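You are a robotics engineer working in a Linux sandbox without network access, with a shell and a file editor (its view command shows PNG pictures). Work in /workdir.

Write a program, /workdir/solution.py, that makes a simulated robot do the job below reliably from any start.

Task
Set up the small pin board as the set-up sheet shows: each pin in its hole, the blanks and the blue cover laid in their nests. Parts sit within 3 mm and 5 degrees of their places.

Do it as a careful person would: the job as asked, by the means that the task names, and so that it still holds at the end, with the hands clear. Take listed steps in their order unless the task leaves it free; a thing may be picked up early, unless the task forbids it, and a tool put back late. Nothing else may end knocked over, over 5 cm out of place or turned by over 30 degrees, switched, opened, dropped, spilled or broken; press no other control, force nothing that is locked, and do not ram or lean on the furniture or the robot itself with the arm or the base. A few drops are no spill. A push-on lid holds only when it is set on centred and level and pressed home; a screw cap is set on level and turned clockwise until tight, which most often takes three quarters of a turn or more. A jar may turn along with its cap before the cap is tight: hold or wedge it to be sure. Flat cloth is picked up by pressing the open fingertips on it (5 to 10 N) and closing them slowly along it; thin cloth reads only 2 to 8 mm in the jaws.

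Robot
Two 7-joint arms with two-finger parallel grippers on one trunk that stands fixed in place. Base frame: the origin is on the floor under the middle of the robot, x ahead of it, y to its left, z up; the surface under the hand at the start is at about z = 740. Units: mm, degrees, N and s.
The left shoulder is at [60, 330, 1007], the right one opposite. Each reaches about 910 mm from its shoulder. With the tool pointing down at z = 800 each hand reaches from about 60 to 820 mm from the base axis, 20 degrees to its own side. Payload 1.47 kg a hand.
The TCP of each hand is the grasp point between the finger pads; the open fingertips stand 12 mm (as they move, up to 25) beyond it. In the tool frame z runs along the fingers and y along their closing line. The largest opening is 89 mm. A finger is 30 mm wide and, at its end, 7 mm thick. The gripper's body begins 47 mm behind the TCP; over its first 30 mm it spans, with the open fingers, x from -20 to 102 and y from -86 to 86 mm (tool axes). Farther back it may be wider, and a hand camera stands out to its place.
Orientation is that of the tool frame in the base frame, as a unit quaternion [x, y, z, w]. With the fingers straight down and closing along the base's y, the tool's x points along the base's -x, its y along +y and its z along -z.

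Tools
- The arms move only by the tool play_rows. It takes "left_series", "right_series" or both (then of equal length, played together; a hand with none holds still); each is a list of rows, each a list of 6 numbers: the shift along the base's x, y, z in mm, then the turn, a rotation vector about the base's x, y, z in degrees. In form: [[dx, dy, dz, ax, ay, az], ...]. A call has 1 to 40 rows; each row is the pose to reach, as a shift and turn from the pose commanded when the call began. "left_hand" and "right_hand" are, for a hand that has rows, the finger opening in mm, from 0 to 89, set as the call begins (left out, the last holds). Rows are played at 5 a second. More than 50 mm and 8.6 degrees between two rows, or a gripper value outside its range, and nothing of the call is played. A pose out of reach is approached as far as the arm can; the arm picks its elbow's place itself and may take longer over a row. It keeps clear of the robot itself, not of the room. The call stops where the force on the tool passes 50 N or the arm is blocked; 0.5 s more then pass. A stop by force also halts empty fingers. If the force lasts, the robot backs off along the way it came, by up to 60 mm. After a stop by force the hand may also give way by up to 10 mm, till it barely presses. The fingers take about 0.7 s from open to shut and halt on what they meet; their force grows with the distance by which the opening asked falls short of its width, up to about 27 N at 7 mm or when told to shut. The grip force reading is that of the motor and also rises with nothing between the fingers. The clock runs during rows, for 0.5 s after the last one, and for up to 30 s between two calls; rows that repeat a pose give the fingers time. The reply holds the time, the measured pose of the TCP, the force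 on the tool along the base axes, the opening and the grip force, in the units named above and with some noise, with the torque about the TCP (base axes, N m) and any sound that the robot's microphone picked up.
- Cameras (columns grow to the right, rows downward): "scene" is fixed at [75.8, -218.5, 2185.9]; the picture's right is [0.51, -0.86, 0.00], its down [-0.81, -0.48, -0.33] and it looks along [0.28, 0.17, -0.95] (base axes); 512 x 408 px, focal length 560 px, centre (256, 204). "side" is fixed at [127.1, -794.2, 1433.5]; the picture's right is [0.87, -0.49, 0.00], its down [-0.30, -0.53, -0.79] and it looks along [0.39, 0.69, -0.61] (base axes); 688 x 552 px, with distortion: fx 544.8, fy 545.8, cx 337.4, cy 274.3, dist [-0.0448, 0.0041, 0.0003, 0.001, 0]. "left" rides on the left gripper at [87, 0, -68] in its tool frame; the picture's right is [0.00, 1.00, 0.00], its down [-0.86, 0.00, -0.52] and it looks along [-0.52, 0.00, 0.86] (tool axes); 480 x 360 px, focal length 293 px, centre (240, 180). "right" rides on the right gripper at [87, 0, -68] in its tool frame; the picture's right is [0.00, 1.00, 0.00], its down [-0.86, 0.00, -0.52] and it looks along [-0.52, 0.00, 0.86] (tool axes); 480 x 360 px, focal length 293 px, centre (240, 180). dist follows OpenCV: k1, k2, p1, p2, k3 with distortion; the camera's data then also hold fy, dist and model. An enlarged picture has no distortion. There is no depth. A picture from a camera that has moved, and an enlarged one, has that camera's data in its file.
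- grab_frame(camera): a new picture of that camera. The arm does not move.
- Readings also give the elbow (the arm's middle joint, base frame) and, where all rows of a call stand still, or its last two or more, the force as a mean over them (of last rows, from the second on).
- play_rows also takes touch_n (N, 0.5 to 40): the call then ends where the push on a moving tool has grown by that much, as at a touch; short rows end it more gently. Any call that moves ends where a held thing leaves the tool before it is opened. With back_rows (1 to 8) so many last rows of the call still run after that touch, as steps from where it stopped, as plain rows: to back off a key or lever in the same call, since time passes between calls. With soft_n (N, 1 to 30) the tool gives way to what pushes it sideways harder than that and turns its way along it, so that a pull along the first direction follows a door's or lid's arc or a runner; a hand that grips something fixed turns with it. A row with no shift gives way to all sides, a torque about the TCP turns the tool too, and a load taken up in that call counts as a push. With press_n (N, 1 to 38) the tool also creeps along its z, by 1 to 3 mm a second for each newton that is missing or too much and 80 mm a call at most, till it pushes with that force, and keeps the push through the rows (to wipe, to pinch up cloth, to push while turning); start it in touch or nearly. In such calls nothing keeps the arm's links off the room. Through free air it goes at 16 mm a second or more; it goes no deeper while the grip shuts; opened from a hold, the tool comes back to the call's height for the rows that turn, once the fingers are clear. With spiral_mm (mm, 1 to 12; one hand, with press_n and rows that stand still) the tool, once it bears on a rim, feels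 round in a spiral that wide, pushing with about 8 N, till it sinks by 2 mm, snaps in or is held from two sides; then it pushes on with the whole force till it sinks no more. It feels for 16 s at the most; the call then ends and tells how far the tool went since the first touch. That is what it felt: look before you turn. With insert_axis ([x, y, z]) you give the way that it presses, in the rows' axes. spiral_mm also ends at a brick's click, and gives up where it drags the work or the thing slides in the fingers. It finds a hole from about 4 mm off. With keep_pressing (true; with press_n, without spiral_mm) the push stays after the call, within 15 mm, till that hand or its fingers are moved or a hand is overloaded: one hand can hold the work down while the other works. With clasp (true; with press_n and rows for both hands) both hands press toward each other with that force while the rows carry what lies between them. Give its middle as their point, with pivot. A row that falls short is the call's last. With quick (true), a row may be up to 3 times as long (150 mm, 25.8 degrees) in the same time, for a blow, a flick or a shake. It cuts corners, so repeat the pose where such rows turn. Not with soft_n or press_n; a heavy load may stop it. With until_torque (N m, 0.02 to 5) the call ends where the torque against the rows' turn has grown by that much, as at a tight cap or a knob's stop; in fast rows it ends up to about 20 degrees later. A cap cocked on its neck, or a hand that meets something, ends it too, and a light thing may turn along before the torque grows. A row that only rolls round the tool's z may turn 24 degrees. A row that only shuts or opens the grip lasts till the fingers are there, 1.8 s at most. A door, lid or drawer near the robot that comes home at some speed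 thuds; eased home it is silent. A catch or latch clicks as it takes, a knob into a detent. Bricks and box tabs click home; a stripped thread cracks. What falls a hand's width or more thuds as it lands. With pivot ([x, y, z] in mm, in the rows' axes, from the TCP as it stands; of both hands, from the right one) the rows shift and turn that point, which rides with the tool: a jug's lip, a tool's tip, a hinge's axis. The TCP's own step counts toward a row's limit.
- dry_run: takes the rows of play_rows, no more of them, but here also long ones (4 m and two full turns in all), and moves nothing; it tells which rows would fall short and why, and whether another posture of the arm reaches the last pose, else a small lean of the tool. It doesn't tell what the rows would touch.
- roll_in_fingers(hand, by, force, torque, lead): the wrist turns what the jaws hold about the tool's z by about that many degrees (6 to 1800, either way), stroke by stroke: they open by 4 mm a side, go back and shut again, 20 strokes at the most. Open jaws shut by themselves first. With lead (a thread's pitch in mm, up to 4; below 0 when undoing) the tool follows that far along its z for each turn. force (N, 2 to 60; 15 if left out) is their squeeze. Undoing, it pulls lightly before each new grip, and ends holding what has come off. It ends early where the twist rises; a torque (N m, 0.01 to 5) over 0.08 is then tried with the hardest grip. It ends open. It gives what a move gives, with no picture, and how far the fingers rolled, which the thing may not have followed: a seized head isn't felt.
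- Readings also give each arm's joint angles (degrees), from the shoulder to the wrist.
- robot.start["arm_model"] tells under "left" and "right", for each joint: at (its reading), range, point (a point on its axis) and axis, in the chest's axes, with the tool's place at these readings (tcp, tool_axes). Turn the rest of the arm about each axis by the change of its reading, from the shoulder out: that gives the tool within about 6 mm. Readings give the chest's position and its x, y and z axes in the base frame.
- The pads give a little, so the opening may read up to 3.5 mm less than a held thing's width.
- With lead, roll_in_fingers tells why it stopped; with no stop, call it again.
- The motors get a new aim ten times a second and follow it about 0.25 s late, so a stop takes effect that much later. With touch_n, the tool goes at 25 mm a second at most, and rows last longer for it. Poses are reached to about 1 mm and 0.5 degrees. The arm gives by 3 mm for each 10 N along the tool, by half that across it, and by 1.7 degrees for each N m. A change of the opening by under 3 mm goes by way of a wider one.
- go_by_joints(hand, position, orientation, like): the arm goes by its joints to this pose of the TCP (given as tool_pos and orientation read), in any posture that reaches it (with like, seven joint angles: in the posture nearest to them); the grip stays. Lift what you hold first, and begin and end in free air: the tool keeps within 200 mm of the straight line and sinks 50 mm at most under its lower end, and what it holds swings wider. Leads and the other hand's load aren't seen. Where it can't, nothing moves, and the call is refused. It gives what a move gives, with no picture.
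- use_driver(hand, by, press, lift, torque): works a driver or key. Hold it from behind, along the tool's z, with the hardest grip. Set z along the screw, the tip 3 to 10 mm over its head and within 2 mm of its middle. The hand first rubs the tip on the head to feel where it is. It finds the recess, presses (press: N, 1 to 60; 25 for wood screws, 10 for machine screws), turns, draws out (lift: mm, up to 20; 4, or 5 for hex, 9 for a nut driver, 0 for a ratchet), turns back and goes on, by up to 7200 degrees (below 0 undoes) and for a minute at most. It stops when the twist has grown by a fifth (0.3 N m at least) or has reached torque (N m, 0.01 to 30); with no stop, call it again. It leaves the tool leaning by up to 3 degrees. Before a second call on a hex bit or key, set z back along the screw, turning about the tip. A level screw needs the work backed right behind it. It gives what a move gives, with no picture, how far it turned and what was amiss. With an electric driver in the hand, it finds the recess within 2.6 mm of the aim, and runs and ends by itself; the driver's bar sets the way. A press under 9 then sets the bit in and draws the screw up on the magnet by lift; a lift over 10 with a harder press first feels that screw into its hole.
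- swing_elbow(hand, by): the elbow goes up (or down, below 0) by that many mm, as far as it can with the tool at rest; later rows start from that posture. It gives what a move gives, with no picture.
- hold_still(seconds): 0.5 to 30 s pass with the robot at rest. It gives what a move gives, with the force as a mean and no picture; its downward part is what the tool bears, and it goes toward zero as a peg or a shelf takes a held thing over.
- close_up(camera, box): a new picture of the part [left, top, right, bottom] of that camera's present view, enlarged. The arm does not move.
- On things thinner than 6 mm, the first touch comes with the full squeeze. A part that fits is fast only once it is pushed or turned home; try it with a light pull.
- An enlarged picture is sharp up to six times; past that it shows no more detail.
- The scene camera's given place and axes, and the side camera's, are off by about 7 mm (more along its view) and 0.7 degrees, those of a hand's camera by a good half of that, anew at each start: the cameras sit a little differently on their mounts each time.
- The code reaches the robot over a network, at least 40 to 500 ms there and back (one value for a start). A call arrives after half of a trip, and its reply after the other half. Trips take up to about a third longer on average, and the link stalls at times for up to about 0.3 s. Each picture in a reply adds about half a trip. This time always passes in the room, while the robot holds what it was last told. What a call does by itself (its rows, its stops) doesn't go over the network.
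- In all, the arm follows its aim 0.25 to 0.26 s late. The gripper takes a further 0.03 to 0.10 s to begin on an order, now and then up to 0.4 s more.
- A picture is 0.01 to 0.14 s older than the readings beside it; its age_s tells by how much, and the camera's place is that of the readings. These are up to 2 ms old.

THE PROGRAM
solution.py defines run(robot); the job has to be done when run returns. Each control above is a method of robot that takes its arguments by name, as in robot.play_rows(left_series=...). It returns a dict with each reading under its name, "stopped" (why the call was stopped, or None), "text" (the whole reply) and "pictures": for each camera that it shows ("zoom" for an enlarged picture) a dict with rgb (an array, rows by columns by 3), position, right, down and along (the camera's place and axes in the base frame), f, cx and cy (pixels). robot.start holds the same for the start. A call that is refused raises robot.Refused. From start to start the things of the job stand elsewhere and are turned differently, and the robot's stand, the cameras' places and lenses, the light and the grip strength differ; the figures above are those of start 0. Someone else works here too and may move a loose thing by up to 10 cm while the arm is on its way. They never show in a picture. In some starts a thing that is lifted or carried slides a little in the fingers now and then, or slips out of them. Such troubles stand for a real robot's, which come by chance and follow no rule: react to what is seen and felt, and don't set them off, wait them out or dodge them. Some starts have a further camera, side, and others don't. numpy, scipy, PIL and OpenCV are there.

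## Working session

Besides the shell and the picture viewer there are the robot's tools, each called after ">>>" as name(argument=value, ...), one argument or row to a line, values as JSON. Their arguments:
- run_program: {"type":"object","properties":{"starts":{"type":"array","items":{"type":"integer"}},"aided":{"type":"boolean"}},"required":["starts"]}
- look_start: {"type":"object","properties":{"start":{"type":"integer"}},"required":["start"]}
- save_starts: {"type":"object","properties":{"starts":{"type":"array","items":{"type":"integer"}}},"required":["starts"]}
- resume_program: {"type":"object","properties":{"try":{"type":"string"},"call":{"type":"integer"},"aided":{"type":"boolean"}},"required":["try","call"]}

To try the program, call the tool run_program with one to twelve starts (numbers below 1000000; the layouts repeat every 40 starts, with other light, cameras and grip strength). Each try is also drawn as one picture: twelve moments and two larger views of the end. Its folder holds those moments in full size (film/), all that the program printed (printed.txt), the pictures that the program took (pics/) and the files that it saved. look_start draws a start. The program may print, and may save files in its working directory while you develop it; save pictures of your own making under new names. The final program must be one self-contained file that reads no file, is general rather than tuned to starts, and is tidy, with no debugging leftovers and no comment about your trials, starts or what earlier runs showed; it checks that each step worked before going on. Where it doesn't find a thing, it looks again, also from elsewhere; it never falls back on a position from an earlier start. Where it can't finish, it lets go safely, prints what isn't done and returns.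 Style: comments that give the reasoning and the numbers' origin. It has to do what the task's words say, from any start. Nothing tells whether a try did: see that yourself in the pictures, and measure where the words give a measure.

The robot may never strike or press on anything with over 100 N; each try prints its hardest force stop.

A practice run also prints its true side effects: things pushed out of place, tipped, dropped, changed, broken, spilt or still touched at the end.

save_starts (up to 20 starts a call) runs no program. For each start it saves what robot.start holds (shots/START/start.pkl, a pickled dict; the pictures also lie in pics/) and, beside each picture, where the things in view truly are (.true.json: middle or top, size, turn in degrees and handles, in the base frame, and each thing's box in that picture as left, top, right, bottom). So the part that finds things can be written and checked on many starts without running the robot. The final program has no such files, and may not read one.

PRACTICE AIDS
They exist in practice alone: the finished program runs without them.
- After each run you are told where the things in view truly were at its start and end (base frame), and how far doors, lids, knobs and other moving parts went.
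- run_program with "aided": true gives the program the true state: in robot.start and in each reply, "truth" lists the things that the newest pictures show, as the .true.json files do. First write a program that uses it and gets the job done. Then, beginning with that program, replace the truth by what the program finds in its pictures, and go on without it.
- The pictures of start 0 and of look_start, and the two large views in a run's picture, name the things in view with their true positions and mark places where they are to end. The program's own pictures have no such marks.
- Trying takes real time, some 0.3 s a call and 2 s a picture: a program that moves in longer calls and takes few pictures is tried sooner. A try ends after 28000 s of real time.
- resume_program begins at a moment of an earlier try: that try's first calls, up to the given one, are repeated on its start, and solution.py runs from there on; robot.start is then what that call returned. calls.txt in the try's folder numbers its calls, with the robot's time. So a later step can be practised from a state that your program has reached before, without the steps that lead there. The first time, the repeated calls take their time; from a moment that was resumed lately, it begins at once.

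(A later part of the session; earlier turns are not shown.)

```bash
cd /workdir && cat src/60_arm.py src/70_plan.py
```

```text
# ---------------------------------------------------------------------------
# Arms
# ---------------------------------------------------------------------------

@lru_cache
def hand_points(opening):
    """Points all over the hand, in the tool frame. Where they are sparse, the boxes are 5 mm oversize."""
    def surface(box, step):
        low, high = np.array(box, float)
        points = np.array(list(product(*(np.linspace(a, b, int((b - a) / step) + 2) for a, b in zip(low, high)))))
        return points[((points == low) | (points == high)).any(axis=1)]

    rest_of_hand = [[(-25, -53, -60), (25, 53, -42)],           # palm
                    [(-43, -53, -165), (43, 53, -72)],          # body
                    [(-67, -30, -160), (-43, 30, -100)],        # cable box
                    [(43, -25, -110), (107, 25, -52)],          # camera
                    [(-52, -52, -300), (52, 52, -165)]]         # flange and wrist
    return np.concatenate([surface(box, 4.5 if box[1, 2] > 0 else 8) for box in finger_boxes(opening)]
                          + [surface(box, 14) for box in rest_of_hand])


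class Arm:
    """One arm: its readings, its camera and its moves, all in absolute poses."""

    ROW_MM, ROW_DEGREES, MAX_ROWS = 40.0, 7.5, 38       # under play_rows' 50 mm, 8.6 degrees, 40
    ELBOW_UP = [0, -15, 0, 117, 0, 78, 0]               # joint angles far from all limits

    def __init__(self, robot, name, readings):
        self.robot, self.name, self.readings = robot, name, readings
        self.side = 1 if name == "left" else -1
        self.shoulder = np.add(readings["chest position"], readings["arm_model"][name]["point"][0])
        picture = readings["pictures"][name]
        axes = np.column_stack([picture["right"], picture["down"], picture["along"]])
        self.given_mount = self.pose.inverse() @ Pose(picture["position"], turn(turn_of(axes)))
        self.mount, self.cast = self.given_mount, np.ones(3)

    def reading(self, key):
        return self.readings[f"{self.name}_{key}"]

    @property
    def pose(self):
        return Pose(np.array(self.reading("tool_pos"), float),
                    Rotation.from_quat(self.reading("orientation")).as_matrix())

    @property
    def opening(self):
        return self.reading("opening")

    def holds(self, shape):
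        return shape.width - 4.5 < self.opening < shape.width + 2.5      # the pads give up to 3.5

    def look(self, points=None):
        """A picture; with points, one enlarged to take just them in."""
        if points is None:
            return View(self.robot.grab_frame(camera=self.name)["pictures"][self.name], self)
        whole = View(self.robot.start["pictures"][self.name], self)
        size = np.array(whole.rgb.shape[1::-1])
        pixels = np.clip(whole.project(points), 0, size)
        half = size / 2 * np.clip(((np.ptp(pixels, axis=0) + 60) / size).max(), 1 / 3, 1)
        middle = np.clip((pixels.min(axis=0) + pixels.max(axis=0)) / 2, half, size - half)
        box = np.r_[middle - half, middle + half].round().astype(int).tolist()
        return View(self.robot.close_up(camera=self.name, box=box)["pictures"]["zoom"], self)

    def wrist_angles(self, pose):
        """A pose's lean (a rotation vector), and its yaw counted the way the last joint can go.

        That joint is in mid-range with the camera facing away from the shoulder, and ends 175
        degrees to either side. Returns (lean, outward direction, yaw from there).
        """
        lean = swing(-UP, pose.axis)
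        outward = bearing(pose.p - 247 * pose.axis - self.shoulder)
        return lean, outward, wrap(bearing(turn(-lean) @ pose.R[:, 0]) - outward)

    def strain(self, pose):
        """0 for a pose in easy reach, rising to about 3 at the arm's limits, infinite beyond.

        From the arm's model: the wrist joint is 247 mm behind the TCP and 76 mm off the tool's
        axis, and upper arm and forearm are 649 mm long together.
        """
        behind = pose.p - 247 * pose.axis
        normal = np.cross(UP, behind - self.shoulder)
        wrist = behind + 76 * unit(np.cross(normal, pose.axis))
        reach = np.linalg.norm(wrist - self.shoulder)
        twist = abs(self.wrist_angles(pose)[2])
        if not (np.linalg.norm(normal) > 170 and reach < 644 and twist < 165 and wrist[2] > SAFE_Z + 45):
            return np.inf
        return 3 * (ramp(reach, 570, 644) ** 2 + ramp(reach, 240, 100) ** 2 + ramp(twist, 60, 165) ** 2)

    def path(self, goals, pace=1.0):
        """Poses one row apart, on straight lines from here through the goals."""
        poses = []
        for a, b in zip([self.pose, *goals], goals):
            (lean_a, *yaw_a), (lean_b, *yaw_b) = self.wrist_angles(a), self.wrist_angles(b)

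            def between(t):
                return Pose(a.p + t * (b.p - a.p), turn(lean_a + t * (lean_b - lean_a))
                            @ pointing_down((1 - t) * sum(yaw_a) + t * sum(yaw_b)))

            rate = max(np.linalg.norm(turn_of(between(t + 0.1).R @ between(t).R.T)) / 0.1
                       for t in (0.0, 0.45, 0.9))
            rows = max(np.linalg.norm(b.p - a.p) / self.ROW_MM, rate / self.ROW_DEGREES) / pace
            poses += [between(t) for t in np.linspace(0, 1, int(rows) + 2)[1:]]
        return poses

    def series(self, poses):
        # Rows count from the measured pose, so each call also takes out the last one's error.
        now = self.pose
        return {f"{self.name}_series":
                [np.r_[pose.p - now.p, turn_of(pose.R @ now.R.T)].tolist() for pose in poses]}

    def can_follow(self, goals):
        pace = 2.0
        while len(poses := self.path(goals, pace)) > self.MAX_ROWS:
            pace *= 1.3
        return "fall short" not in self.robot.dry_run(**self.series(poses))["text"]

    def play(self, poses, opening=None, **options):
        """One play_rows call; returns why it was stopped, or None."""
        if opening is not None:
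            options[f"{self.name}_hand"] = float(opening)
        reply = self.robot.play_rows(**self.series(poses), **options)
        self.readings.update(reply)
        return reply["stopped"]

    def move(self, *goals, pace=1.0, opening=None):
        """Go through free air; a stop on the way is a failure."""
        poses = self.path(goals, pace) + [goals[-1]]
        for first in range(0, len(poses), self.MAX_ROWS):
            # A further call begins where the last should have ended, so no step gets too long.
            stopped = self.play(poses[max(first - 1, 0):first + self.MAX_ROWS], None if first else opening)
            if stopped:
                raise Failed(stopped)
        if np.linalg.norm(self.pose.p - goals[-1].p) > 20:
            raise Failed(f"the {self.name} arm fell short")

    def align(self, goal, within=0.5):
        """Short moves are the precise ones (about 0.3 mm), so close in on a pose in several."""
        for _ in range(5):
            miss = (self.pose.p - goal.p) * [1, 1, 0.5]
            if np.linalg.norm(miss) < within and np.linalg.norm(turn_of(self.pose.R @ goal.R.T)) < 1.2 * within:
                break
            self.move(goal, pace=0.5)

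    def lower(self, goal):
        """Go down among the things: gently, and in stretches short enough to keep the line."""
        for left in np.arange(0, self.pose.p[2] - goal.p[2] - 3, 22)[::-1]:
            stopped = self.play(self.path([goal.shifted(UP * left)], pace=0.2), touch_n=6)
            if stopped and self.pose.p[2] > goal.p[2] + 3:
                raise Failed(f"on the way down, {stopped}")

    def press(self, force, depth, **options):
        """Creep straight down till the tool bears on something, which is due within depth."""
        rows = min(int(depth / 3.2) + 3, self.MAX_ROWS)        # 16 mm a second, 5 rows a second
        return self.play([self.pose] * rows, press_n=force, insert_axis=[0, 0, -1], **options)

    def set_fingers(self, opening):
        self.play([self.pose] * 3, opening)

    def park(self):
        """Go to a place high up on the arm's own side, and undo any drift of the elbow."""
        pose = self.pose
        inward = unit(self.shoulder - pose.p) * [1, 1, 0] * max(np.linalg.norm(self.shoulder - pose.p) - 520, 0)
        # A move by joints may sink by 50 mm and swing wide, so it starts high and clear of the sheets.
        self.move(pose.shifted(inward + UP * max(980 - pose.p[2], 0)))
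        goal = Pose(self.shoulder + 400 * heading(40 * self.side) + 50 * UP, pointing_down(40 * self.side))
        try:
            self.readings.update(self.robot.go_by_joints(
                hand=self.name, position=goal.p.tolist(), like=[40 * self.side] + self.ELBOW_UP[1:],
                orientation=Rotation.from_matrix(goal.R).as_quat().tolist()))
        except self.robot.Refused:
            self.move(goal)


# ---------------------------------------------------------------------------
# Planning: how to take a thing so that it can also be set down
# ---------------------------------------------------------------------------

@dataclass(eq=False)
class Place:
    """Where a thing is to go."""
    name: str
    shape: object
    pose: Pose
    entry: float = BOARD_Z                   # below this height it is between pins or in a hole
    leeway: np.ndarray = (0.0, 0.0, 0.0)     # it comes down this far off the pins


def pin_place(board, hole):
    return Place(f"pin in {hole}", PIN, Pose.flat(*board.out(HOLES[hole])[:2], SEAT_Z - PIN.tip))


def places_on(board):
    """All that the set-up sheet asks for, in the order of the step card."""
    pin_tops = SEAT_Z + PIN_LENGTH

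    def nest(shape, end_pin, side_pin, layer=0):
        # The part lies with its left end against one pin and its far side against two.
        middle = (HOLES[end_pin][0] + PIN_RADIUS + shape.length / 2,
                  HOLES[side_pin][1] - PIN_RADIUS - shape.width / 2, shape.height * (layer + 1))
        return Place(f"{'second ' * layer}{shape.name}", shape, board @ Pose.flat(*middle),
                     pin_tops, board.R @ [2.0, -2.5, 0.0])

    over_pins = board @ Pose.flat(*(HOLES["G2"] + HOLES["J2"]) / 2 + UP * PIERCED.height)
    return [*(pin_place(board, hole) for hole in "A6 B7 D7  G6 H7 J7  A2 B3 D3  G2 J2".split()),
            nest(STRIP, "A6", "B7"), nest(STRIP, "A6", "B7", layer=1),
            nest(NOTCHED, "G6", "H7"), nest(NOTCHED, "G6", "H7", layer=1),
            Place(PIERCED.name, PIERCED, over_pins, pin_tops),
            nest(COVER, "A2", "B3")]


def lies_flush(thing, others):
    """Whether this is a blank with no room under its edges."""
    edges = thing.pose.out([[0, y * thing.shape.width / 2, -6] for y in (1.2, -1.2)])
    return thing.shape not in (PIN, COVER) and clearance(edges, others) < 0


def pinch(point, axes, depth, width):
    """The tool pose whose pads close on point, with their lowest corner depth below it."""
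    sine, cosine = -axes[2, 0], -axes[2, 2]
    # A tilted pad dips in with one corner; point is to be in the middle of what it covers.
    x = np.sign(sine) * max(PAD_HALF_WIDTH - depth / 2 / max(abs(sine), 1e-6), 0)
    z = tip_reach(width) - (depth - (PAD_HALF_WIDTH - abs(x)) * abs(sine)) / cosine
    return Pose(point - axes @ [x, 0, z], axes)


def grasps(thing, others):
    """The tool poses that take a thing, as (cost, key, pose). Grasps with one key hold it alike."""
    shape, pose = thing.shape, thing.pose
    if shape is not PIN:
        # On a rib a blank can be gripped 7 mm deep; on a flat surface the fingertips come down on that.
        depth = -0.5 if lies_flush(thing, others) else 7.0
        for spin, lean, x in product((0, 180), (0, 15, -15, 30, -30), (0, 25, -25, 42, -42)):
            middle = pose.out([x, 0, -shape.height / 2])
            yield (abs(lean) / 12 + abs(x) / 10, (spin, lean, x),
                   pinch(middle, pose.R @ pointing_down(spin, lean), depth, shape.width))
        return
    for spin, lean in product(range(0, 360, 15 if pose.tilt < 8 else 180), range(-105, 106, 15)):
        axes = pose.R @ pointing_down(spin, lean)
        if axes[2, 2] > -0.48:          # over 61 degrees from straight down
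            continue
        if pose.tilt < 70 and abs(lean) <= 45:      # by the head, with the pads over its top 25 mm
            yield (lean / 22) ** 2, (lean,), Pose(pose.out(UP * (PIN.top - 15)) - 15 * axes[:, 2], axes)
        if pose.tilt > 45:                          # across the body, 1.5 mm clear of what it lies on
            for z in (15, 21, 5, -7):
                yield abs(z - 15) / 15, (lean, z), pinch(pose.out(UP * z), axes, PIN_RADIUS - 1.5, PIN.width)


def crowding(points, things):
    """0 with 12 mm to spare, up to 4 for each thing that is nearer, infinite under 1 mm."""
    middle = points.mean(axis=0)
    radius = np.linalg.norm(points - middle, axis=1).max() + 12
    gaps = np.array([thing.distance(points).min() for thing in things if thing.distance(middle) < radius])
    if (gaps < 1).any() or points[:, 2].min() < TABLE_Z + 1:
        return np.inf
    return 4 * np.sum(ramp(gaps, 12, 0) ** 2)


def openings(shape):
    """Finger openings to go down with, as (cost, opening): less room needs a better aim."""
    return [(cost, shape.width + 2 * room) for cost, room in ((0, 9), (0.6, 5.5), (2, 3))]


def letting_go(shape):
    return shape.width + 10


def touch_down(tool, shape):
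    """The tool's pose when setting down: fingers that reach below a blank meet the board first."""
    pad = tool.out(corners(finger_boxes(shape.width)[0]))
    return tool.shifted(UP * max(BOARD_Z - pad[:, 2].min(), 0))


@dataclass(eq=False)
class Transfer:
    cost: float
    arm: Arm
    opening: float
    pick: Pose
    put: Pose
    place: Place
    goal: Pose      # the place's pose, or one that looks the same


def transfers(thing, places, arms, others):
    """The ways to bring a thing to one of the places, best first."""
    shape = thing.shape
    spins = [Pose.flat(0, 0, 0, spin) for spin in range(0, 360, 15 if shape is PIN else shape.symmetry)]
    # At its place, the hand does come down on the board, and beside the first blank of a stack.
    beside = [other for other in others if shape is PIN or other.shape is not BOARD]

    def best(options, further_cost):
        """The cheapest of (cost, ...) options; the slow further cost is worked out only where it matters."""
        choice = (np.inf,)
        for cost, *option in sorted(options, key=lambda option: option[0]):
            if cost >= choice[0]:
                break
            choice = min(choice, (cost + further_cost(*option), *option), key=lambda option: option[0])
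        return choice

    def turning(a, b):
        return np.linalg.norm(turn_of(a.R @ b.R.T)) / 400

    def room_to_pick(pick, opening):
        return crowding(pick.out(hand_points(opening)), others)

    def room_to_put(put, place, goal):
        if abs(put.R[2, 1]) > 0.2 or put.axis[2] > -0.48:
            return np.inf
        return crowding(put.out(hand_points(letting_go(shape))), beside)

    alike = {}
    for cost, key, pick in grasps(thing, others):
        alike.setdefault(key, []).append((cost, pick))
    ways = []
    for arm, picks in product(arms, alike.values()):
        pick_cost, *taking = best([(cost + arm.strain(pick) + turning(arm.pose, pick) + narrow, pick, opening)
                                   for cost, pick in picks for narrow, opening in openings(shape)], room_to_pick)
        if not taking:
            continue
        pick, opening = taking
        puts = []
        for place, spin in product(places, spins):
            goal = place.pose @ spin
            put = touch_down(goal @ thing.pose.inverse() @ pick, shape)
            puts.append((arm.strain(put) + turning(pick, put) + 3 * (1 + put.axis[2]), put, place, goal))
        put_cost, *putting = best(puts, room_to_put)
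        if putting:
            ways.append(Transfer(pick_cost + put_cost, arm, opening, pick, *putting))
    return sorted(ways, key=lambda way: way.cost)


def roomy_holes(board, arms, others):
    """The board's holes, those first that both arms reach and that have room round them."""
    loose = [other for other in others if other.shape not in (BOARD, BLOCK)]

    def awkwardness(hole):
        spot = board.out(HOLES[hole] + UP * 5)
        strains = [arm.strain(Pose(spot + UP * 45, pointing_down(bearing(spot - arm.shoulder)))) for arm in arms]
        return np.minimum(strains, 6).sum() + 20 * ramp(min(other.distance(spot) for other in loose), 80, 0) ** 2

    return sorted(HOLES, key=awkwardness)


def detours(pin, board, arms, others):
    """Groups of places from which a pin can go on to its hole, if one grasp cannot get it there.

    A spare hole passes it to the other arm. A lying pin that the hand cannot take at a slant,
    as it must to stand it up, is first laid on the open board.
    """
    holes = roomy_holes(board, arms, others)
    spares = [pin_place(board, hole) for hole in holes[:6:2]]
    yield spares
    if pin.pose.tilt > 8:
        for hole, yaw in product(holes[:6:2], (90, 270, 180, 0)):
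            laid = Thing(PIN, pin_pose(board.out(HOLES[hole] * 0.84 + UP * PIN_RADIUS), heading(yaw)))
            if any(way.cost < 8 for way in transfers(laid, spares[:1], arms, others)):
                yield [Place("pin laid on the board", PIN, laid.pose)]


def shoves(thing, arms, others):
    """Strokes of the shut fingers on top of a thing that lies too near another to be gripped.

    Each is (arm, tool pose at the first touch, stroke, how far the thing should go), best first.
    """
    shape, pose = thing.shape, thing.pose
    along = bearing(pose.R @ shape.long_axis)
    top = np.r_[pose.p[:2], thing.hull[:, 2].max()]
    _, _, grasp = min(grasps(thing, others), key=lambda grasp: grasp[0] + 100 * grasp[2].axis[2])
    hand, hull = grasp.out(hand_points(shape.width + 7)), thing.hull
    ways = []
    for angle, distance in product((90, 270, 0, 180), (6, 10, 15, 22, 32, 45, 65, 90)):
        way = heading(along + angle)
        if any(clearance(hull + way * part, others) < -2 for part in np.linspace(4, distance, 6)):
            continue
        room = crowding(hand + way * distance, others) + distance / 8
        # A pin rolls half as far as the fingers go, and only as long as it stays under their tips.
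        rolls = shape is PIN and angle % 180
        for arm, spin, lead in product(arms, (0, 180), (12, 6, 0, -3, -6, -9) if rolls else (0,)):
            touch = Pose(top - way * lead + UP * tip_reach(0), pointing_down(along + angle + spin))
            shift = way * (min(distance, lead + 13) if rolls else distance)
            cost = room + arm.strain(touch) - lead / 3
            if cost < np.inf and crowding(touch.out(hand_points(0)), others) < np.inf:
                ways.append((cost, arm, touch, shift * (2 if rolls else 1), shift))
    return [way[1:] for way in sorted(ways, key=lambda way: way[0])]
```

```bash
cd /workdir && cat src/80_job.py tmp/dev.py
```

```text
# ---------------------------------------------------------------------------
# Doing the job
# ---------------------------------------------------------------------------

class Job:
    # Where each hand looks from, on its own side: x, y and the lean that points its camera down.
    STATIONS = [(400, 450, 12), (550, 470, 36), (580, 280, 36), (580, 90, 36), (400, 70, 10), (400, 250, 10)]
    # Strips come before notched blanks, whose outline they nearly contain.
    STOCK = {PIERCED: 1, STRIP: 2, NOTCHED: 2, COVER: 1, PIN: 11}
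    # The task allows 3 mm and 5 degrees; the rest is left for the error of measuring.
    OFF_MM, OFF_DEGREES = 2.2, 3.0
    MOST_STEPS, MOST_SETBACKS = 70, 16      # the job takes 17 steps and a few detours

    def __init__(self, robot):
        self.robot, readings = robot, dict(robot.start)
        self.arms = [Arm(robot, name, readings) for name in ("right", "left")]
        self.at_work = list(self.arms)      # the arms that are not parked
        self.board, self.places = None, []
        self.fixtures, self.things = [], []

    def besides(self, thing):
        return self.fixtures + [other for other in self.things if other is not thing]

    # Getting about ---------------------------------------------------------

    def work_with(self, arm):
        """One arm works at a time, while the other is parked."""
        for other in self.at_work[::-1]:
            if other is not arm:
                other.move(self.aloft(other.pose), pace=0.5)
                other.park()
        self.at_work = [arm] if arm else []

    def aloft(self, pose, load=None):
        """The pose, raised till the hand and its load pass over everything."""
        points = hand_points(60)[::4]
        points = pose.out(np.r_[points, load.hull] if load else points)
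        sheets = [fixture for fixture in self.fixtures if fixture.shape is SHEET]
        rise = max(SAFE_Z - points[:, 2].min(), 0)
        while clearance(points + UP * rise, sheets) < 15:
            rise += 10
        return pose.shifted(UP * rise)

    def travel(self, arm, goal, load=None, opening=None):
        """Go straight up, then over to above goal. Loads go slowly, so that one that slips does not go far."""
        start = self.aloft(arm.pose, load)
        if start.p[2] > arm.pose.p[2] + 5:
            arm.move(start, pace=0.4)
        waypoints = [self.aloft(pose, load) for pose in arm.path([self.aloft(goal, load)], pace=1.7)]
        arm.move(*waypoints, pace=0.6 if load else 1.0, opening=opening)

    def reaches(self, arm, *stops):
        """Ask the robot whether the arm can go down to each (pose, load) in turn."""
        self.work_with(arm)
        goals = [self.aloft(arm.pose)]
        for pose, load in stops:
            goals += [self.aloft(pose, load), pose, self.aloft(pose, stops[-1][1])]
        return arm.can_follow(goals)

    # Looking ---------------------------------------------------------------

    def tour(self, arm, variant):
        """Pictures of an arm's half of the table; each variant looks from other places."""
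        self.work_with(arm)
        dx, dy, z, yaw = [(0, 0, 1020, 0), (-40, 70, 990, 35), (20, -70, 1050, -25)][variant % 3]
        views = []
        for x, y, lean in self.STATIONS:
            station = Pose(np.array([x + dx, (y + dy) * arm.side, z]), pointing_down(yaw * arm.side, lean))
            self.travel(arm, station, opening=89)
            views.append(arm.look())
        return views

    def get_to_know_the_bench(self, variant):
        """Find the board, calibrate both cameras on it, and find everything else."""
        self.work_with(None)
        views, board = [], None
        for arm in self.arms:
            views += self.tour(arm, variant)
            for x, y in ((480, -80), (420, -170), (540, 0)):
                if not board:
                    self.travel(arm, Pose(np.array([x, y, 1070.0]), pointing_down(0, 24)))
                    views.append(arm.look())
                    board = find_board(views[-1])
            if not board:
                raise Failed("the board is not to be seen")
            for yaw in np.array([45, -45, -135]) * arm.side:
                self.travel(arm, Pose(board.p + [-20, 70 * arm.side, 140], pointing_down(yaw, 5)))
                views.append(arm.look())
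        board = calibrate(views, board)
        for arm in self.arms:
            arm.cast = colour_cast([view for view in views if view.arm is arm], board)
        self.board, self.places = board, places_on(board)
        self.fixtures = [Thing(BOARD, board), *find_sheets(views, board)]
        self.fixtures += search(views, BLOCK, 1, self.fixtures)
        self.take_stock(views)
        self.fixtures += [Thing(RIB, thing.pose.shifted(-UP * thing.shape.height)) for thing in self.things
                          if thing.shape in (STRIP, NOTCHED, PIERCED) and clearance(thing.hull, self.fixtures[:1]) > 1]

    def survey(self, variant):
        arms = sorted(self.arms, key=lambda arm: arm not in self.at_work)
        self.take_stock([view for arm in arms for view in self.tour(arm, variant)])

    def take_stock(self, views):
        """Keep the things that are still where they were, and search for the others."""
        def still_there(thing):
            seen = locate(views, thing.shape, thing.pose)
            if seen.merit < (DOUBTFUL if thing.shape is PIN else SURE):
                return None
            return thing if np.linalg.norm((seen.pose.p - thing.pose.p) * [1, 1, 0.5]) < 2.5 else seen

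        self.things = list(filter(None, map(still_there, self.things)))
        for shape, count in self.STOCK.items():
            missing = count - sum(thing.shape is shape for thing in self.things)
            self.things += search(views, shape, missing, self.besides(None))

    def inspect(self, arm, thing):
        """Look at a thing from above it and bring its pose up to date."""
        shape, pose = thing.shape, thing.pose
        views = [arm.look(thing.hull)]
        if rest(shape, pose):
            # At a known height, one picture tells where it is.
            poses = [fit(views, shape, pose.shifted(shift), LEVEL)
                     for shift in [0, *(5 * heading(arm.pose.yaw + angle) for angle in range(0, 360, 90))]]
            seen = max((Thing(shape, each, likeness(views, shape, each)) for each in poses),
                       key=lambda each: each.merit)
        else:
            sideways = arm.pose.R[:, 1] * np.sign(arm.pose.R[:, 1] @ (self.board.p - arm.pose.p))
            self.travel(arm, arm.pose.shifted(70 * sideways))
            seen = locate(views + [arm.look(thing.hull)], shape, pose)
        if seen.merit < (DOUBTFUL if shape is PIN else SURE):
            self.things.remove(thing)
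            raise Failed(f"the {shape.name} is not where it was")
        thing.pose, thing.merit = seen.pose, seen.merit

    @staticmethod
    def measure_load(arm, load):
        """See how the load sits: it may have slid or turned between the pads, but not across them."""
        view = arm.look(arm.pose.out(load.hull))
        poses = [fit([view], load.shape, (view.tool @ load.pose).shifted(view.camera.R[:, 1] * slide),
                     (3, 0.6, 3, 0.6, 3, 0.6), view.tool.R) for slide in (0, 3.5, -3.5, 7, -7)]
        merit, pose = max(((likeness([view], load.shape, pose), pose) for pose in poses), key=lambda each: each[0])
        if merit < DOUBTFUL or not arm.holds(load.shape):
            raise Failed(f"the {load.shape.name} does not sit right in the fingers")
        load.pose, load.merit = view.tool.inverse() @ pose, merit

    # Handling --------------------------------------------------------------

    def pick_up(self, thing, way):
        """Look, grip and check the grip; returns the load, a thing in the tool's frame."""
        arm, load = way.arm, Thing(thing.shape, way.pick.inverse() @ thing.pose)
        self.travel(arm, way.pick.shifted(UP * 60), opening=80)
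        self.inspect(arm, thing)
        pick = thing.pose @ load.pose.inverse()
        if clearance(pick.out(hand_points(way.opening)), self.besides(thing)) < 0:
            return None
        self.travel(arm, pick, opening=way.opening)
        arm.align(self.aloft(pick), within=1.5)
        arm.lower(pick)
        arm.align(pick, within=0.9)
        if lies_flush(thing, self.besides(thing)):
            arm.press(2, 4)
        arm.set_fingers(0)
        if not arm.holds(thing.shape):
            raise Failed(f"the fingers missed the {thing.shape.name}")
        return load

    def set_down(self, load, way):
        """Carry the load over its place, measure it, and let it down till it is borne."""
        arm, place, shape = way.arm, way.place, load.shape
        depth = place.entry - way.goal.out(shape.hull)[:, 2].min()

        def home():
            return touch_down(way.goal @ load.pose.inverse(), shape)

        def above_entry(gap):
            return (way.goal @ load.pose.inverse()).shifted(UP * (depth + gap) + place.leeway)

        def is_home():
            # A pin on a hole's rim is 14 mm too high, a part on the pins more.
            return arm.pose.p[2] < home().p[2] + 5

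        self.travel(arm, above_entry(22), load)
        arm.lower(above_entry(22))
        self.measure_load(arm, load)
        if clearance(home().out(hand_points(shape.width)), self.besides(None)) < -0.5:
            raise Failed(f"the {shape.name} has slid too far to be set down")
        arm.align(above_entry(5))
        arm.press(8 if shape is PIN and depth > 5 else 4, depth + 5)
        if not is_home() and shape in (PIN, PIERCED) and arm.holds(shape):
            arm.press(10, 6, spiral_mm=4)
        if not is_home() or not arm.holds(shape):
            raise Failed(f"the {place.name} did not go home")
        if np.any(place.leeway):
            # It came down clear of the pins; bring it up to them, short of a hair.
            arm.move(arm.pose.shifted(UP * 3))
            self.measure_load(arm, load)
            arm.align(home().shifted(UP * 2.5 + 0.15 * place.leeway), within=0.45)
            arm.press(3, 3)

    def transfer(self, thing, way):
        arm, load = way.arm, self.pick_up(thing, way)
        if not load:
            return      # seen from close by, the thing needs another grasp
        taken_at = arm.pose
        self.things.remove(thing)
        try:
            self.set_down(load, way)
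        except Failed:
            if arm.holds(thing.shape):      # put it back rather than drop it
                self.travel(arm, taken_at, load)
                arm.lower(taken_at.shifted(UP * 12))
                arm.align(taken_at.shifted(UP * 12), within=0.9)
                arm.press(2, 12)
            raise
        arm.set_fingers(letting_go(thing.shape))
        thing.pose = way.place.pose
        self.things.append(thing)
        self.travel(arm, arm.pose.shifted(UP * 60))
        arm.set_fingers(80)
        self.inspect(arm, thing)

    def shove(self, thing, arm, touch, stroke, shift):
        self.travel(arm, touch.shifted(UP * 60), opening=80)
        before = thing.pose
        self.inspect(arm, thing)
        touch = thing.pose @ before.inverse() @ touch
        self.travel(arm, touch, opening=0)
        arm.lower(touch.shifted(UP * 8))
        arm.align(touch.shifted(UP * 8))
        arm.press(5, 8)
        arm.play(arm.path([arm.pose.shifted(stroke)], pace=0.08), press_n=5)
        thing.pose = thing.pose.shifted(shift)
        self.travel(arm, arm.pose.shifted(UP * 60))
        arm.set_fingers(80)
        self.inspect(arm, thing)

    def let_go(self):
        """Open the fingers where they are, and lift them clear."""
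        for arm in self.at_work:
            arm.set_fingers(min(arm.opening + 10, 89))
            arm.move(self.aloft(arm.pose), pace=0.3)

    # The course of the job -------------------------------------------------

    def sort_out(self):
        """The places that are still empty, and the things that are not in a place."""
        def sits_in(thing, place):
            off = place.pose.inverse() @ thing.pose
            turned = 0 if thing.shape is PIN else abs(wrap(off.yaw, thing.shape.symmetry))
            return (thing.shape is place.shape and np.linalg.norm(off.p[:2]) < self.OFF_MM
                    and abs(off.p[2]) < 2.5 and max(turned, off.tilt) < self.OFF_DEGREES)

        empty, loose = [], list(self.things)
        for place in self.places:
            thing = next((thing for thing in loose if sits_in(thing, place)), None)
            if thing:
                loose.remove(thing)
            else:
                empty.append(place)
        return empty, loose

    def options(self, place, loose):
        """What can be done toward filling a place, best first, as (arm, stops on its way, action)."""
        def priority(thing):
            distance = np.linalg.norm(thing.pose.p - place.pose.p)
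            if thing.shape is not PIN or distance < 45:
                return distance - 10000
            # Most pins lie on the left, so those that the right arm reaches are kept for the right
            # half of the board. Fallen pins need the most room and go last.
            right_half = np.sign(self.board.into(place.pose.p)[0])
            return right_half * np.linalg.norm(thing.pose.p - self.arms[0].shoulder) + 1000 * (thing.pose.tilt > 8)

        def moving(thing, places):
            others = self.besides(thing)
            loose_others = [other for other in loose if other is not thing]
            places = [each for each in places if clearance(each.pose.out(each.shape.hull), loose_others) > 1]
            for way in transfers(thing, places, self.arms, others)[:4]:
                load = Thing(thing.shape, way.pick.inverse() @ thing.pose)
                yield way.arm, [(way.pick, None), (way.put, load)], partial(self.transfer, thing, way)

        candidates = sorted((thing for thing in loose if thing.shape is place.shape), key=priority)
        for thing in candidates:
            yield from moving(thing, [place])
        for thing in candidates:
            if thing.shape is PIN:
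                for places in detours(thing, self.board, self.arms, self.besides(thing)):
                    yield from moving(thing, places)
        for thing in candidates:
            if thing.shape is not PIN or thing.pose.tilt > 70:
                for arm, touch, *stroke in shoves(thing, self.arms, self.besides(thing))[:4]:
                    yield arm, [(touch, None)], partial(self.shove, thing, arm, touch, *stroke)

    def advance(self, place, loose):
        for arm, stops, action in self.options(place, loose):
            if self.reaches(arm, *stops):
                return action()
        raise Failed(f"no way found to place the {place.name}")

    def check_the_board(self):
        """Look the whole board over, as later steps may have disturbed earlier ones."""
        arm, views = self.at_work[0], []
        for y in (70, -70):
            self.travel(arm, Pose(self.board.p + [-60, y + 50 * arm.side, 190], pointing_down(0, 24)), opening=89)
            views.append(arm.look())
        self.take_stock(views)

    def run(self):
        setbacks, unsure = 0, True
        for _ in range(self.MOST_STEPS):
            try:
                if unsure:
                    self.let_go()
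                    (self.survey if self.board else self.get_to_know_the_bench)(setbacks)
                    unsure = False
                empty, loose = self.sort_out()
                if empty:
                    self.advance(empty[0], loose)
                    continue
                self.check_the_board()
                if not self.sort_out()[0]:
                    break
            except (Failed, self.robot.Refused) as setback:
                print(f"Looking again: {setback}")
                setbacks, unsure = setbacks + 1, True
                if setbacks > self.MOST_SETBACKS:
                    break
        try:
            self.let_go()
            self.work_with(None)
        except (Failed, self.robot.Refused) as setback:
            print(f"Could not park the arms: {setback}")
        undone = [place.name for place in self.sort_out()[0]] if self.board else ["everything; no board found"]
        print("Not done: " + ", ".join(undone) if undone else "The board is set up.")


def run(robot):
    Job(robot).run()

# ---- development harness (never part of the final file)
import pickle, time, traceback
np.set_printoptions(suppress=True,precision=1,linewidth=250)
LOG=open('log.txt','w'); T0=time.time(); G={'t':0,'n':0,'truth':None}
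def log(*a): print(f"{G['t']:.0f}",*a,file=LOG,flush=True)
class Spy:
    def __init__(s,r): s.r=r; s.start=r.start; s.Refused=r.Refused
    def __getattr__(s,n):
        def f(**k):
            try: r=getattr(s.r,n)(**k)
            except s.r.Refused as e: log('REFUSED',n,e); raise
            G['truth']=r.get('truth',G['truth']); G['t']=r.get('time_s',G['t'])
            if n=='dry_run':
                if 'fall short' in r['text']: log('DRY',r['text'][:300].replace('\n',' '))
                elif 'every row is in reach' not in r['text']: log('DRY?',r['text'][:300].replace('\n',' '))
            elif n in('play_rows','go_by_joints'):
                a=k.get('hand') or ('left' if 'left_series' in k else 'right')
                o={x:y for x,y in k.items() if not x.endswith('series') and x not in('position','orientation','like','insert_axis')}
                log('   .',a[0],len(k.get(a+'_series',[])),o,np.array(r[a+'_tool_pos']),'op',r[a+'_opening'],'F',np.array(r[a+'_wrist_force']),'J',np.array(r[a+'_joint angles']).round(),'el',round(r[a+'_elbow'][2]),(r['stopped'] or '')[:90])
            return r
        return f
def _wrap(cls,name,post=None,pre=None):
    o=getattr(cls,name)
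    def f(*a,**k):
        x=pre(*a,**k) if pre else None
        try: r=o(*a,**k)
        except Failed as e:
            log('FAIL in',name,e); raise
        if post: post(r,x,*a,**k)
        return r
    setattr(cls,name,staticmethod(f) if isinstance(cls.__dict__[name],staticmethod) else f)
def _dump(v,x,*a,**k):
    G['n']+=1
    pickle.dump(dict(png=cv2.imencode('.png',v.rgb)[1],f=v.f,cx=v.centre[0]+.5,cy=v.centre[1]+.5,arm=v.arm.name,p=v.tool.p,R=v.tool.R,opening=v.opening,cast=v.arm.cast,gm=(v.arm.given_mount.p,v.arm.given_mount.R),m=(v.arm.mount.p,v.arm.mount.R),truth=G['truth']),open(f"v{G['n']:03d}.pkl",'wb'))
def _true(shape,pose):
    T=[t for t in G['truth'] or [] if shape.name in t['name']]
    if not T: return ''
    t=min(T,key=lambda t:np.linalg.norm(pose.p-t['centre'])); return f"err {pose.p-t['centre']} tilt {pose.tilt:.0f}/{t['tilt']}"
def _t(t): return f"{t.shape.name} {t.pose.p} tilt {t.pose.tilt:.0f} yaw {t.pose.yaw:.0f} m {t.merit:.2f}"
def _rec(kind,*things):
    with open('fits.pk','ab') as f: pickle.dump((G['n'],kind,[(t.shape.name,t.pose.p,t.pose.R,t.merit) for t in things]),f)
def _stock(r,x,s,views):
    log('STOCK v',G['n']-len(views)+1,G['n'],len(s.things),len(s.fixtures),f'real {time.time()-T0:.0f}'); _rec('scene',*s.besides(None))
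    for t in s.things:
        if t not in x: log('  +',_t(t),_true(t.shape,t.pose))
    for t in x:
        if t not in s.things: log('  -',_t(t))
def _insp(r,x,s,arm,t):
    _rec('inspect',t); log(' inspect v',G['n'],_t(t),'moved',t.pose.p-x.p,_true(t.shape,t.pose))
def _meas(r,x,arm,l):
    _rec('held',Thing(l.shape,arm.pose@l.pose,l.merit)); log(' held v',G['n'],f'm {l.merit:.2f} slid',l.pose.p-x.p,turn_of(l.pose.R@x.R.T),_true(l.shape,arm.pose@l.pose))
_wrap(Arm,'look',_dump)
_wrap(Job,'take_stock',_stock,lambda s,v:list(s.things))
_wrap(Job,'inspect',_insp,lambda s,a,t:(_rec('expect',t),t.pose)[1])
_wrap(Job,'measure_load',_meas,lambda a,l:(_rec('expect',Thing(l.shape,a.pose@l.pose)),l.pose)[1])
_wrap(Job,'transfer',pre=lambda s,t,w:log('MOVE',_t(t),'->',w.place.name,w.arm.name,f'cost {w.cost:.1f} op {w.opening} tilts {180-w.pick.tilt:.0f} {180-w.put.tilt:.0f} camz {w.pick.R[2,0]:.1f}'))
_wrap(Job,'shove',pre=lambda s,t,a,touch,st,sh:log('SHOVE',_t(t),a.name,st,sh))
_wrap(Job,'advance',pre=lambda s,p,l:_rec('scene',*s.besides(None)))
_wrap(Job,'survey'); _wrap(Job,'get_to_know_the_bench'); _wrap(Job,'check_the_board')
_print=print
def print(*a,**k):
    if 'file' in k: return _print(*a,**k)
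    log('PRINT',*a); _print(str(a[0]).replace('Looking again: ','')[:70])
def run(robot):
    j=Job(Spy(robot))
    try: j.run()
    except Exception: log(traceback.format_exc()); raise
    if j.board: log('END',f'real {time.time()-T0:.0f} cpu {time.process_time():.0f} pics',G['n'],'board',*j.board.p.round(2),round(j.board.yaw,2))
```

View /workdir/start0/pics/000_side.png

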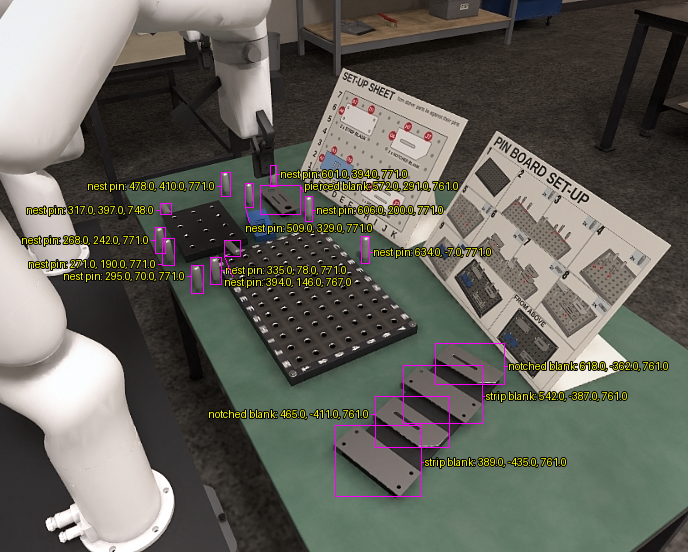

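```bash
cd /workdir && cat tmp/off.py && ls runs | tail -8 && grep -v '   \. ' runs/009_start2/log.txt | head -90
```

```text
import glob,pickle,os,time,sys,numpy as np,cv2
for f in sorted(glob.glob('/workdir/src/*.py')): exec(compile(open(f).read(),f,'exec'))
np.set_printoptions(suppress=True,precision=2,linewidth=200)
class FakeArm: pass
def load(d,pat='*'):
    arms={}; V={}
    fs=sorted(glob.glob(d+'/'+pat+'.pkl'))
    for f in fs:
        p=pickle.load(open(f,'rb'))
        if not isinstance(p,dict) or 'arm' not in p: continue
        if 'png' in p: p['rgb']=cv2.imdecode(p['png'],1)
        a=arms.setdefault(p['arm'],FakeArm()); a.name=p['arm']; a.pose=Pose(p['p'],p['R']); a.opening=p['opening']; a.given_mount=Pose(*p['gm'])
        if not hasattr(a,'mount') or not np.allclose(p['m'][0],p['gm'][0]): a.mount=Pose(*p['m'])
        a.cast=p.get('cast',np.ones(3))
        v=View(p,a); v.truth=p.get('truth'); v.name=os.path.basename(f)[:-4]; V[v.name]=v
    return V
def ortho(v,c,z,half=(100,100),s=2,yaw=-90):
    u,w=np.meshgrid(np.arange(-half[0],half[0],1/s),np.arange(half[1],-half[1],-1/s))
    return sample(v.rgb,v.project(Pose.flat(c[0],c[1],z,yaw).out(np.stack([u,w,0*u],-1))))
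def best_view(V,c):
    return min((v for v in V if sample(v.clear,v.project(np.array(c)+corners([(-30,-30,0),(30,30,0)]))).min()>.9),key=lambda v:np.linalg.norm((v.camera.p-c)[:2])/(v.camera.p-c)[2],default=V[0])
def tile(ims,cols,out='/workdir/tmp/a.png'):
    ims=list(ims)
    while len(ims)%cols: ims.append(0*ims[0])
    cv2.imwrite(out,np.vstack([np.hstack(ims[i:i+cols]) for i in range(0,len(ims),cols)])[:,:,::-1])
def label(im,t):
    im=np.ascontiguousarray(im); cv2.putText(im,str(t),(3,14),0,.45,(255,255,0),1); return im
def draw(v,shape,pose,half=None,size=300,col=(255,0,0),floor=0):
    c=v.project(pose.p); r=(half or np.abs(shape.hull).max()+8)*v.pixels_per_mm(pose.p); s=size/2/r
    M=np.array([[s,0,size/2-s*c[0]],[0,s,size/2-s*c[1]]]); im=cv2.warpAffine(v.rgb,M,(size,size),flags=cv2.INTER_CUBIC)
    for p in v.project(seen_edges(v,shape,pose)[0]): 
        q=(M@np.r_[p,1]).round().astype(int)
        if (q>=0).all() and (q<size).all(): im[q[1],q[0]]=col; cv2.circle(im,tuple(q),1,col,-1) if size>400 else 0
    return im
def loadcal(s):
    V=load(f'/workdir/runs/008_start{s}'); S=[V[f'v{i:02d}'] for i in range(17)]
    for v in S: v.arm.mount=v.arm.given_mount
    b=calibrate(S,find_board(S[4]) or find_board(S[2]))
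    for a in {v.arm for v in S}: a.cast=colour_cast([v for v in S if v.arm is a],b)
    return V,S,b
DS=(0,4,9,17,23,24,26,36)
SH={x.name:x for x in (PIN,STRIP,NOTCHED,PIERCED,COVER,BOARD,BLOCK,RIB,SHEET)}
def fake_arms():
    out=[]
    for n,sd in (('left',1),('right',-1)):
        a=Arm.__new__(Arm); a.name=n; a.side=sd; a.shoulder=np.array([60,330.*sd,1007]); a.readings={n+'_tool_pos':[400,400*sd,1000],n+'_orientation':[1,0,0,0]}; out.append(a)
    return out
def fits(d):
    out=[]
    with open(d+'/fits.pk','rb') as f:
        while True:
            try: n,k,ts=pickle.load(f)
            except EOFError: return out
            out.append((n,k,[Thing(SH[a],Pose(p,R),m) for a,p,R,m in ts]))
008_start26
008_start36
008_start4
008_start9
009_start0
009_start2
009_start26
009_start4
77 STOCK v 1 19 17 4 real 124
77   + pierced blank [638.5 153.5 762. ] tilt 0 yaw 90 m 0.94 err [-0.5  0.5  1. ] tilt 0/0
77   + strip blank [ 357.1 -472.5  762. ] tilt 0 yaw 104 m 0.95 err [0.1 0.5 1. ] tilt 0/0
77   + strip blank [ 512.2 -434.6  762. ] tilt 0 yaw 104 m 0.90 err [0.2 0.4 1. ] tilt 0/0
77   + notched blank [ 434.6 -453.3  762. ] tilt 0 yaw -77 m 0.97 err [-0.4  0.7  1. ] tilt 0/0
77   + notched blank [ 589.8 -415.5  762. ] tilt 0 yaw -77 m 0.94 err [-0.2  0.5  1. ] tilt 0/0
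77   + blue cover [535.2 152.  758. ] tilt 0 yaw 87 m 0.90 
77   + pin [404.3  57.9 771.5] tilt 0 yaw 0 m 0.77 err [ 0.3 -0.1  0.5] tilt 0/0
77   + pin [696.7 -28.8 771.5] tilt 0 yaw -0 m 0.75 err [0.7 0.2 0.5] tilt 0/0
77   + pin [389.3 -97.  771.5] tilt 0 yaw -0 m 0.74 err [0.3 0.  0.5] tilt 0/0
77   + pin [619.2 291.6 771.5] tilt 0 yaw -0 m 0.74 err [0.2 0.6 0.5] tilt 0/0
77   + pin [521.4 257.9 771.5] tilt 0 yaw 0 m 0.74 err [ 0.4 -0.1  0.5] tilt 0/0
77   + pin [368.6  32.2 771.5] tilt 0 yaw -0 m 0.73 err [0.6 0.2 0.5] tilt 0/0
77   + pin [ 385.1 -158.9  771.5] tilt 0 yaw 0 m 0.73 err [0.1 0.1 0.5] tilt 0/0
77   + pin [343.8 -62.6 771.5] tilt 0 yaw -0 m 0.72 err [-0.2  0.4  0.5] tilt 0/0
77   + pin [425.6 308.6 771.5] tilt 0 yaw -0 m 0.70 err [0.6 0.6 0.5] tilt 0/0
77   + pin [334.6 -15.5 771.5] tilt 0 yaw 0 m 0.68 err [0.6 0.5 0.5] tilt 0/0
77   + pin [387.6 326.6 771.5] tilt 0 yaw -0 m 0.66 err [0.6 0.6 0.5] tilt 0/0
77 MOVE pin [619.2 291.6 771.5] tilt 0 yaw -0 m 0.74 -> pin in A6 left cost 0.2 op 34.0 tilts 0 0 camz 0.0
111  inspect v 20 pin [619.5 291.7 771.5] tilt 0 yaw -0 m 0.67 moved [0.3 0.1 0. ] err [0.5 0.7 0.5] tilt 0/0
126  held v 21 m 0.70 slid [-0.6 -0.4  0.5] [0.1 0.1 0. ] err [ 0.1  0.9 -0.9] tilt 0/1
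139  inspect v 22 pin [589.2  10.1 777.5] tilt 0 yaw 0 m 0.78 moved [-0.1  0.1  0. ] err [ 0.2  0.1 -0.5] tilt 0/0
139 MOVE pin [521.4 257.9 771.5] tilt 0 yaw 0 m 0.74 -> pin in B7 left cost 0.2 op 34.0 tilts 0 0 camz 0.0
142  inspect v 23 pin [521.4 258.1 771.5] tilt 0 yaw -0 m 0.67 moved [-0.   0.2  0. ] err [0.4 0.1 0.5] tilt 0/0
164  held v 24 m 0.80 slid [-0.5 -0.4  0.7] [ 0.1  0.3 -0. ] err [ 0.   0.8 -0.6] tilt 0/0
174  inspect v 25 pin [621.6 -22.  777.5] tilt 0 yaw 0 m 0.86 moved [0.4 0.  0. ] err [ 0.6 -0.  -0.5] tilt 0/0
174 MOVE pin [425.6 308.6 771.5] tilt 0 yaw -0 m 0.70 -> pin in D7 left cost 0.7 op 34.0 tilts 15 15 camz 0.3
179  inspect v 26 pin [425.8 307.9 771.5] tilt 0 yaw -0 m 0.73 moved [ 0.2 -0.7  0. ] err [ 0.8 -0.1  0.5] tilt 0/0
196  held v 27 m 0.57 slid [-0.4 -0.3  0.2] [-0.4  0.5 -0.1] err [-0.   1.1 -1.1] tilt 1/1
208  inspect v 28 pin [621.4 -85.8 777.5] tilt 0 yaw 0 m 0.69 moved [0.2 0.2 0. ] err [ 0.4  0.2 -0.5] tilt 0/0
214 MOVE pin [ 385.1 -158.9  771.5] tilt 0 yaw 0 m 0.73 -> pin in G6 right cost 0.0 op 34.0 tilts 0 0 camz 0.0
218  inspect v 29 pin [ 384.9 -159.4  771.5] tilt 0 yaw 0 m 0.79 moved [-0.2 -0.4  0. ] err [-0.1 -0.4  0.5] tilt 0/0
232  held v 30 m 0.66 slid [-0.3 -0.2  0.1] [ 0.2 -0.1 -0. ] err [ 0.6 -0.8 -0.2] tilt 1/1
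242  inspect v 31 pin [ 589.2 -182.   777.5] tilt 0 yaw -0 m 0.76 moved [0.  0.1 0. ] err [ 0.2  0.  -0.5] tilt 0/0
242 MOVE pin [343.8 -62.6 771.5] tilt 0 yaw -0 m 0.72 -> pin in H7 right cost 0.0 op 34.0 tilts 0 0 camz 0.0
246  inspect v 32 pin [343.5 -62.8 771.5] tilt 0 yaw -1 m 0.80 moved [-0.3 -0.1  0. ] err [-0.5  0.2  0.5] tilt 0/0
263  held v 33 m 0.70 slid [-0.3 -0.2  0. ] [ 0.2 -0.1 -0. ] err [-0.5  0.7 -0.4] tilt 0/1
277  inspect v 34 pin [ 621.1 -213.6  777.5] tilt 0 yaw -0 m 0.77 moved [-0.   0.4  0. ] err [ 0.1  0.4 -0.5] tilt 0/0
277 MOVE pin [389.3 -97.  771.5] tilt 0 yaw -0 m 0.74 -> pin in J7 right cost 0.0 op 34.0 tilts 0 0 camz 0.0
281  inspect v 35 pin [389.  -97.  771.5] tilt 0 yaw -0 m 0.74 moved [-0.2 -0.   0. ] err [ 0.  -0.   0.5] tilt 0/0
296  held v 36 m 0.68 slid [ 0.3 -0.2  0.1] [ 0.3  0.3 -0. ] err [-0.1 -0.3  0. ] tilt 1/1
308  inspect v 37 pin [ 621.2 -278.4  777.5] tilt 0 yaw -0 m 0.70 moved [ 0.1 -0.3  0. ] err [ 0.2 -0.4 -0.5] tilt 0/0
314 MOVE pin [387.6 326.6 771.5] tilt 0 yaw -0 m 0.66 -> pin in A2 left cost 0.1 op 34.0 tilts 0 0 camz 0.0
317  inspect v 38 pin [387.1 326.6 771.5] tilt 0 yaw 0 m 0.66 moved [-0.4  0.   0. ] err [0.1 0.6 0.5] tilt 0/0
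333  held v 39 m 0.51 slid [-1.  -0.3  0.4] [-0.2  0.1 -0. ] err [-0.9 -0.4 -0.6] tilt 0/0
344  inspect v 40 pin [460.8  10.3 777.5] tilt 0 yaw -1 m 0.61 moved [-0.5  0.2  0. ] err [-0.2  0.3 -0.5] tilt 0/0
349 MOVE pin [696.7 -28.8 771.5] tilt 0 yaw -0 m 0.75 -> pin in B3 right cost 0.7 op 34.0 tilts 15 15 camz 0.3
355  inspect v 41 pin [696.6 -28.8 771.5] tilt 0 yaw -0 m 0.73 moved [-0.1 -0.   0. ] err [0.6 0.2 0.5] tilt 0/0
371  held v 42 m 0.52 slid [-1.2 -0.1  0.9] [0.2 0.3 0.1] err [ 0.1  0.4 -1.2] tilt 0/0
383  inspect v 43 pin [493.2 -21.9 777.5] tilt 0 yaw -0 m 0.59 moved [-0.1  0.   0. ] err [ 0.2  0.1 -0.5] tilt 0/0
383 MOVE pin [404.3  57.9 771.5] tilt 0 yaw 0 m 0.77 -> pin in D3 right cost 0.1 op 34.0 tilts 0 0 camz 0.0
386  inspect v 44 pin [403.8  57.9 771.5] tilt 0 yaw 0 m 0.74 moved [-0.5  0.   0. ] err [-0.2 -0.1  0.5] tilt 0/0
400  held v 45 m 0.62 slid [-0.1 -0.1  0.9] [ 0.1  0.5 -0. ] err [-0.6 -0.4 -0.4] tilt 0/0
415  inspect v 46 pin [492.8 -86.2 777.5] tilt 0 yaw 0 m 0.53 moved [-0.4 -0.2  0. ] err [-0.2 -0.2 -0.5] tilt 0/0
415 MOVE pin [334.6 -15.5 771.5] tilt 0 yaw 0 m 0.68 -> pin in G2 right cost 0.0 op 34.0 tilts 0 0 camz 0.0
418  inspect v 47 pin [334.5 -15.5 771.5] tilt 0 yaw 1 m 0.61 moved [-0.1  0.   0. ] err [0.5 0.5 0.5] tilt 0/0
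434  held v 48 m 0.65 slid [-0.9  0.   0.1] [-0.2  0.3  0. ] err [-0.8 -0.4 -0.4] tilt 0/1
446  inspect v 49 pin [ 461.  -182.   777.5] tilt 0 yaw 0 m 0.55 moved [-0.2 -0.1  0. ] err [-0.  -0.  -0.5] tilt 0/0
446 MOVE pin [368.6  32.2 771.5] tilt 0 yaw -0 m 0.73 -> pin in J2 right cost 0.0 op 34.0 tilts 0 0 camz 0.0
449  inspect v 50 pin [368.3  32.2 771.5] tilt 0 yaw -0 m 0.76 moved [-0.2 -0.   0. ] err [0.3 0.2 0.5] tilt 0/0
466  held v 51 m 0.57 slid [-1.   0.   0.2] [-0.2  0.2  0. ] err [-0.7  0.1 -0.7] tilt 0/1
481  inspect v 52 pin [ 461.1 -278.6  777.5] tilt 0 yaw 0 m 0.54 moved [ 0.  -0.7  0. ] err [ 0.1 -0.6 -0.5] tilt 0/0
481 MOVE strip blank [ 512.2 -434.6  762. ] tilt 0 yaw 104 m 0.90 -> strip blank right cost 2.6 op 66 tilts 0 0 camz 0.0
486  inspect v 53 strip blank [ 512.2 -435.2  762. ] tilt 0 yaw 104 m 0.98 moved [-0.  -0.7  0. ] err [ 0.2 -0.2  1. ] tilt 0/0
506  held v 54 m 0.78 slid [-0.6  0.1 -1. ] [-0.3  0.   0.2] err [ 0.2 -0.1  0.7] tilt 0/1
536 FAIL in transfer the strip blank did not go home
536 FAIL in advance the strip blank did not go home
536 PRINT Looking again: the strip blank did not go home
571 STOCK v 55 66 17 9 real 652
571   + strip blank [ 512.3 -435.3  762. ] tilt 0 yaw 103 m 0.97 err [ 0.3 -0.3  1. ] tilt 0/0
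571   + pin [405.7 -50.7 767. ] tilt 86 yaw -90 m 0.62 err [-55.3 -60.7 -11. ] tilt 86/0
571   - pin [589.2  10.1 777.5] tilt 0 yaw 0 m 0.78
571 MOVE pin [405.7 -50.7 767. ] tilt 86 yaw -90 m 0.62 -> pin in A6 left cost 4.8 op 34.0 tilts 26 60 camz -0.4
594 FAIL in inspect the pin is not where it was
594 FAIL in transfer the pin is not where it was
594 FAIL in advance the pin is not where it was
594 PRINT Looking again: the pin is not where it was
632 STOCK v 69 80 17 9 real 709
632   + pin [588.6  10.  777.5] tilt 0 yaw -0 m 0.64 err [-0.4 -0.  -0.5] tilt 0/0
632 MOVE strip blank [ 512.3 -435.3  762. ] tilt 0 yaw 103 m 0.97 -> strip blank right cost 2.7 op 66 tilts 0 0 camz 0.0
641  inspect v 81 strip blank [ 512.4 -434.9  762. ] tilt 0 yaw 103 m 0.98 moved [0.1 0.4 0. ] err [0.4 0.1 1. ] tilt 0/0
660  held v 82 m 0.80 slid [ 0.5 -0.  -0.3] [ 0.1 -0.2  0.1] err [0.2 0.6 0.4] tilt 0/0
690 FAIL in transfer the strip blank did not go home
690 FAIL in advance the strip blank did not go home
690 PRINT Looking again: the strip blank did not go home
728 STOCK v 83 94 17 9 real 810
728   + strip blank [ 512.4 -434.5  762. ] tilt 0 yaw 103 m 0.92 err [0.4 0.5 1. ] tilt 0/0
737 MOVE strip blank [ 512.4 -434.5  762. ] tilt 0 yaw 103 m 0.92 -> strip blank right cost 2.5 op 66 tilts 0 0 camz 0.0
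741  inspect v 95 strip blank [ 512.4 -434.9  762. ] tilt 0 yaw 103 m 0.98 moved [-0.  -0.3  0. ] err [0.4 0.1 1. ] tilt 0/0
762  held v 96 m 0.78 slid [-0.  -0.1 -0.7] [ 0.2 -0.4 -0. ] err [0.1 0.  0.8] tilt 0/1
```

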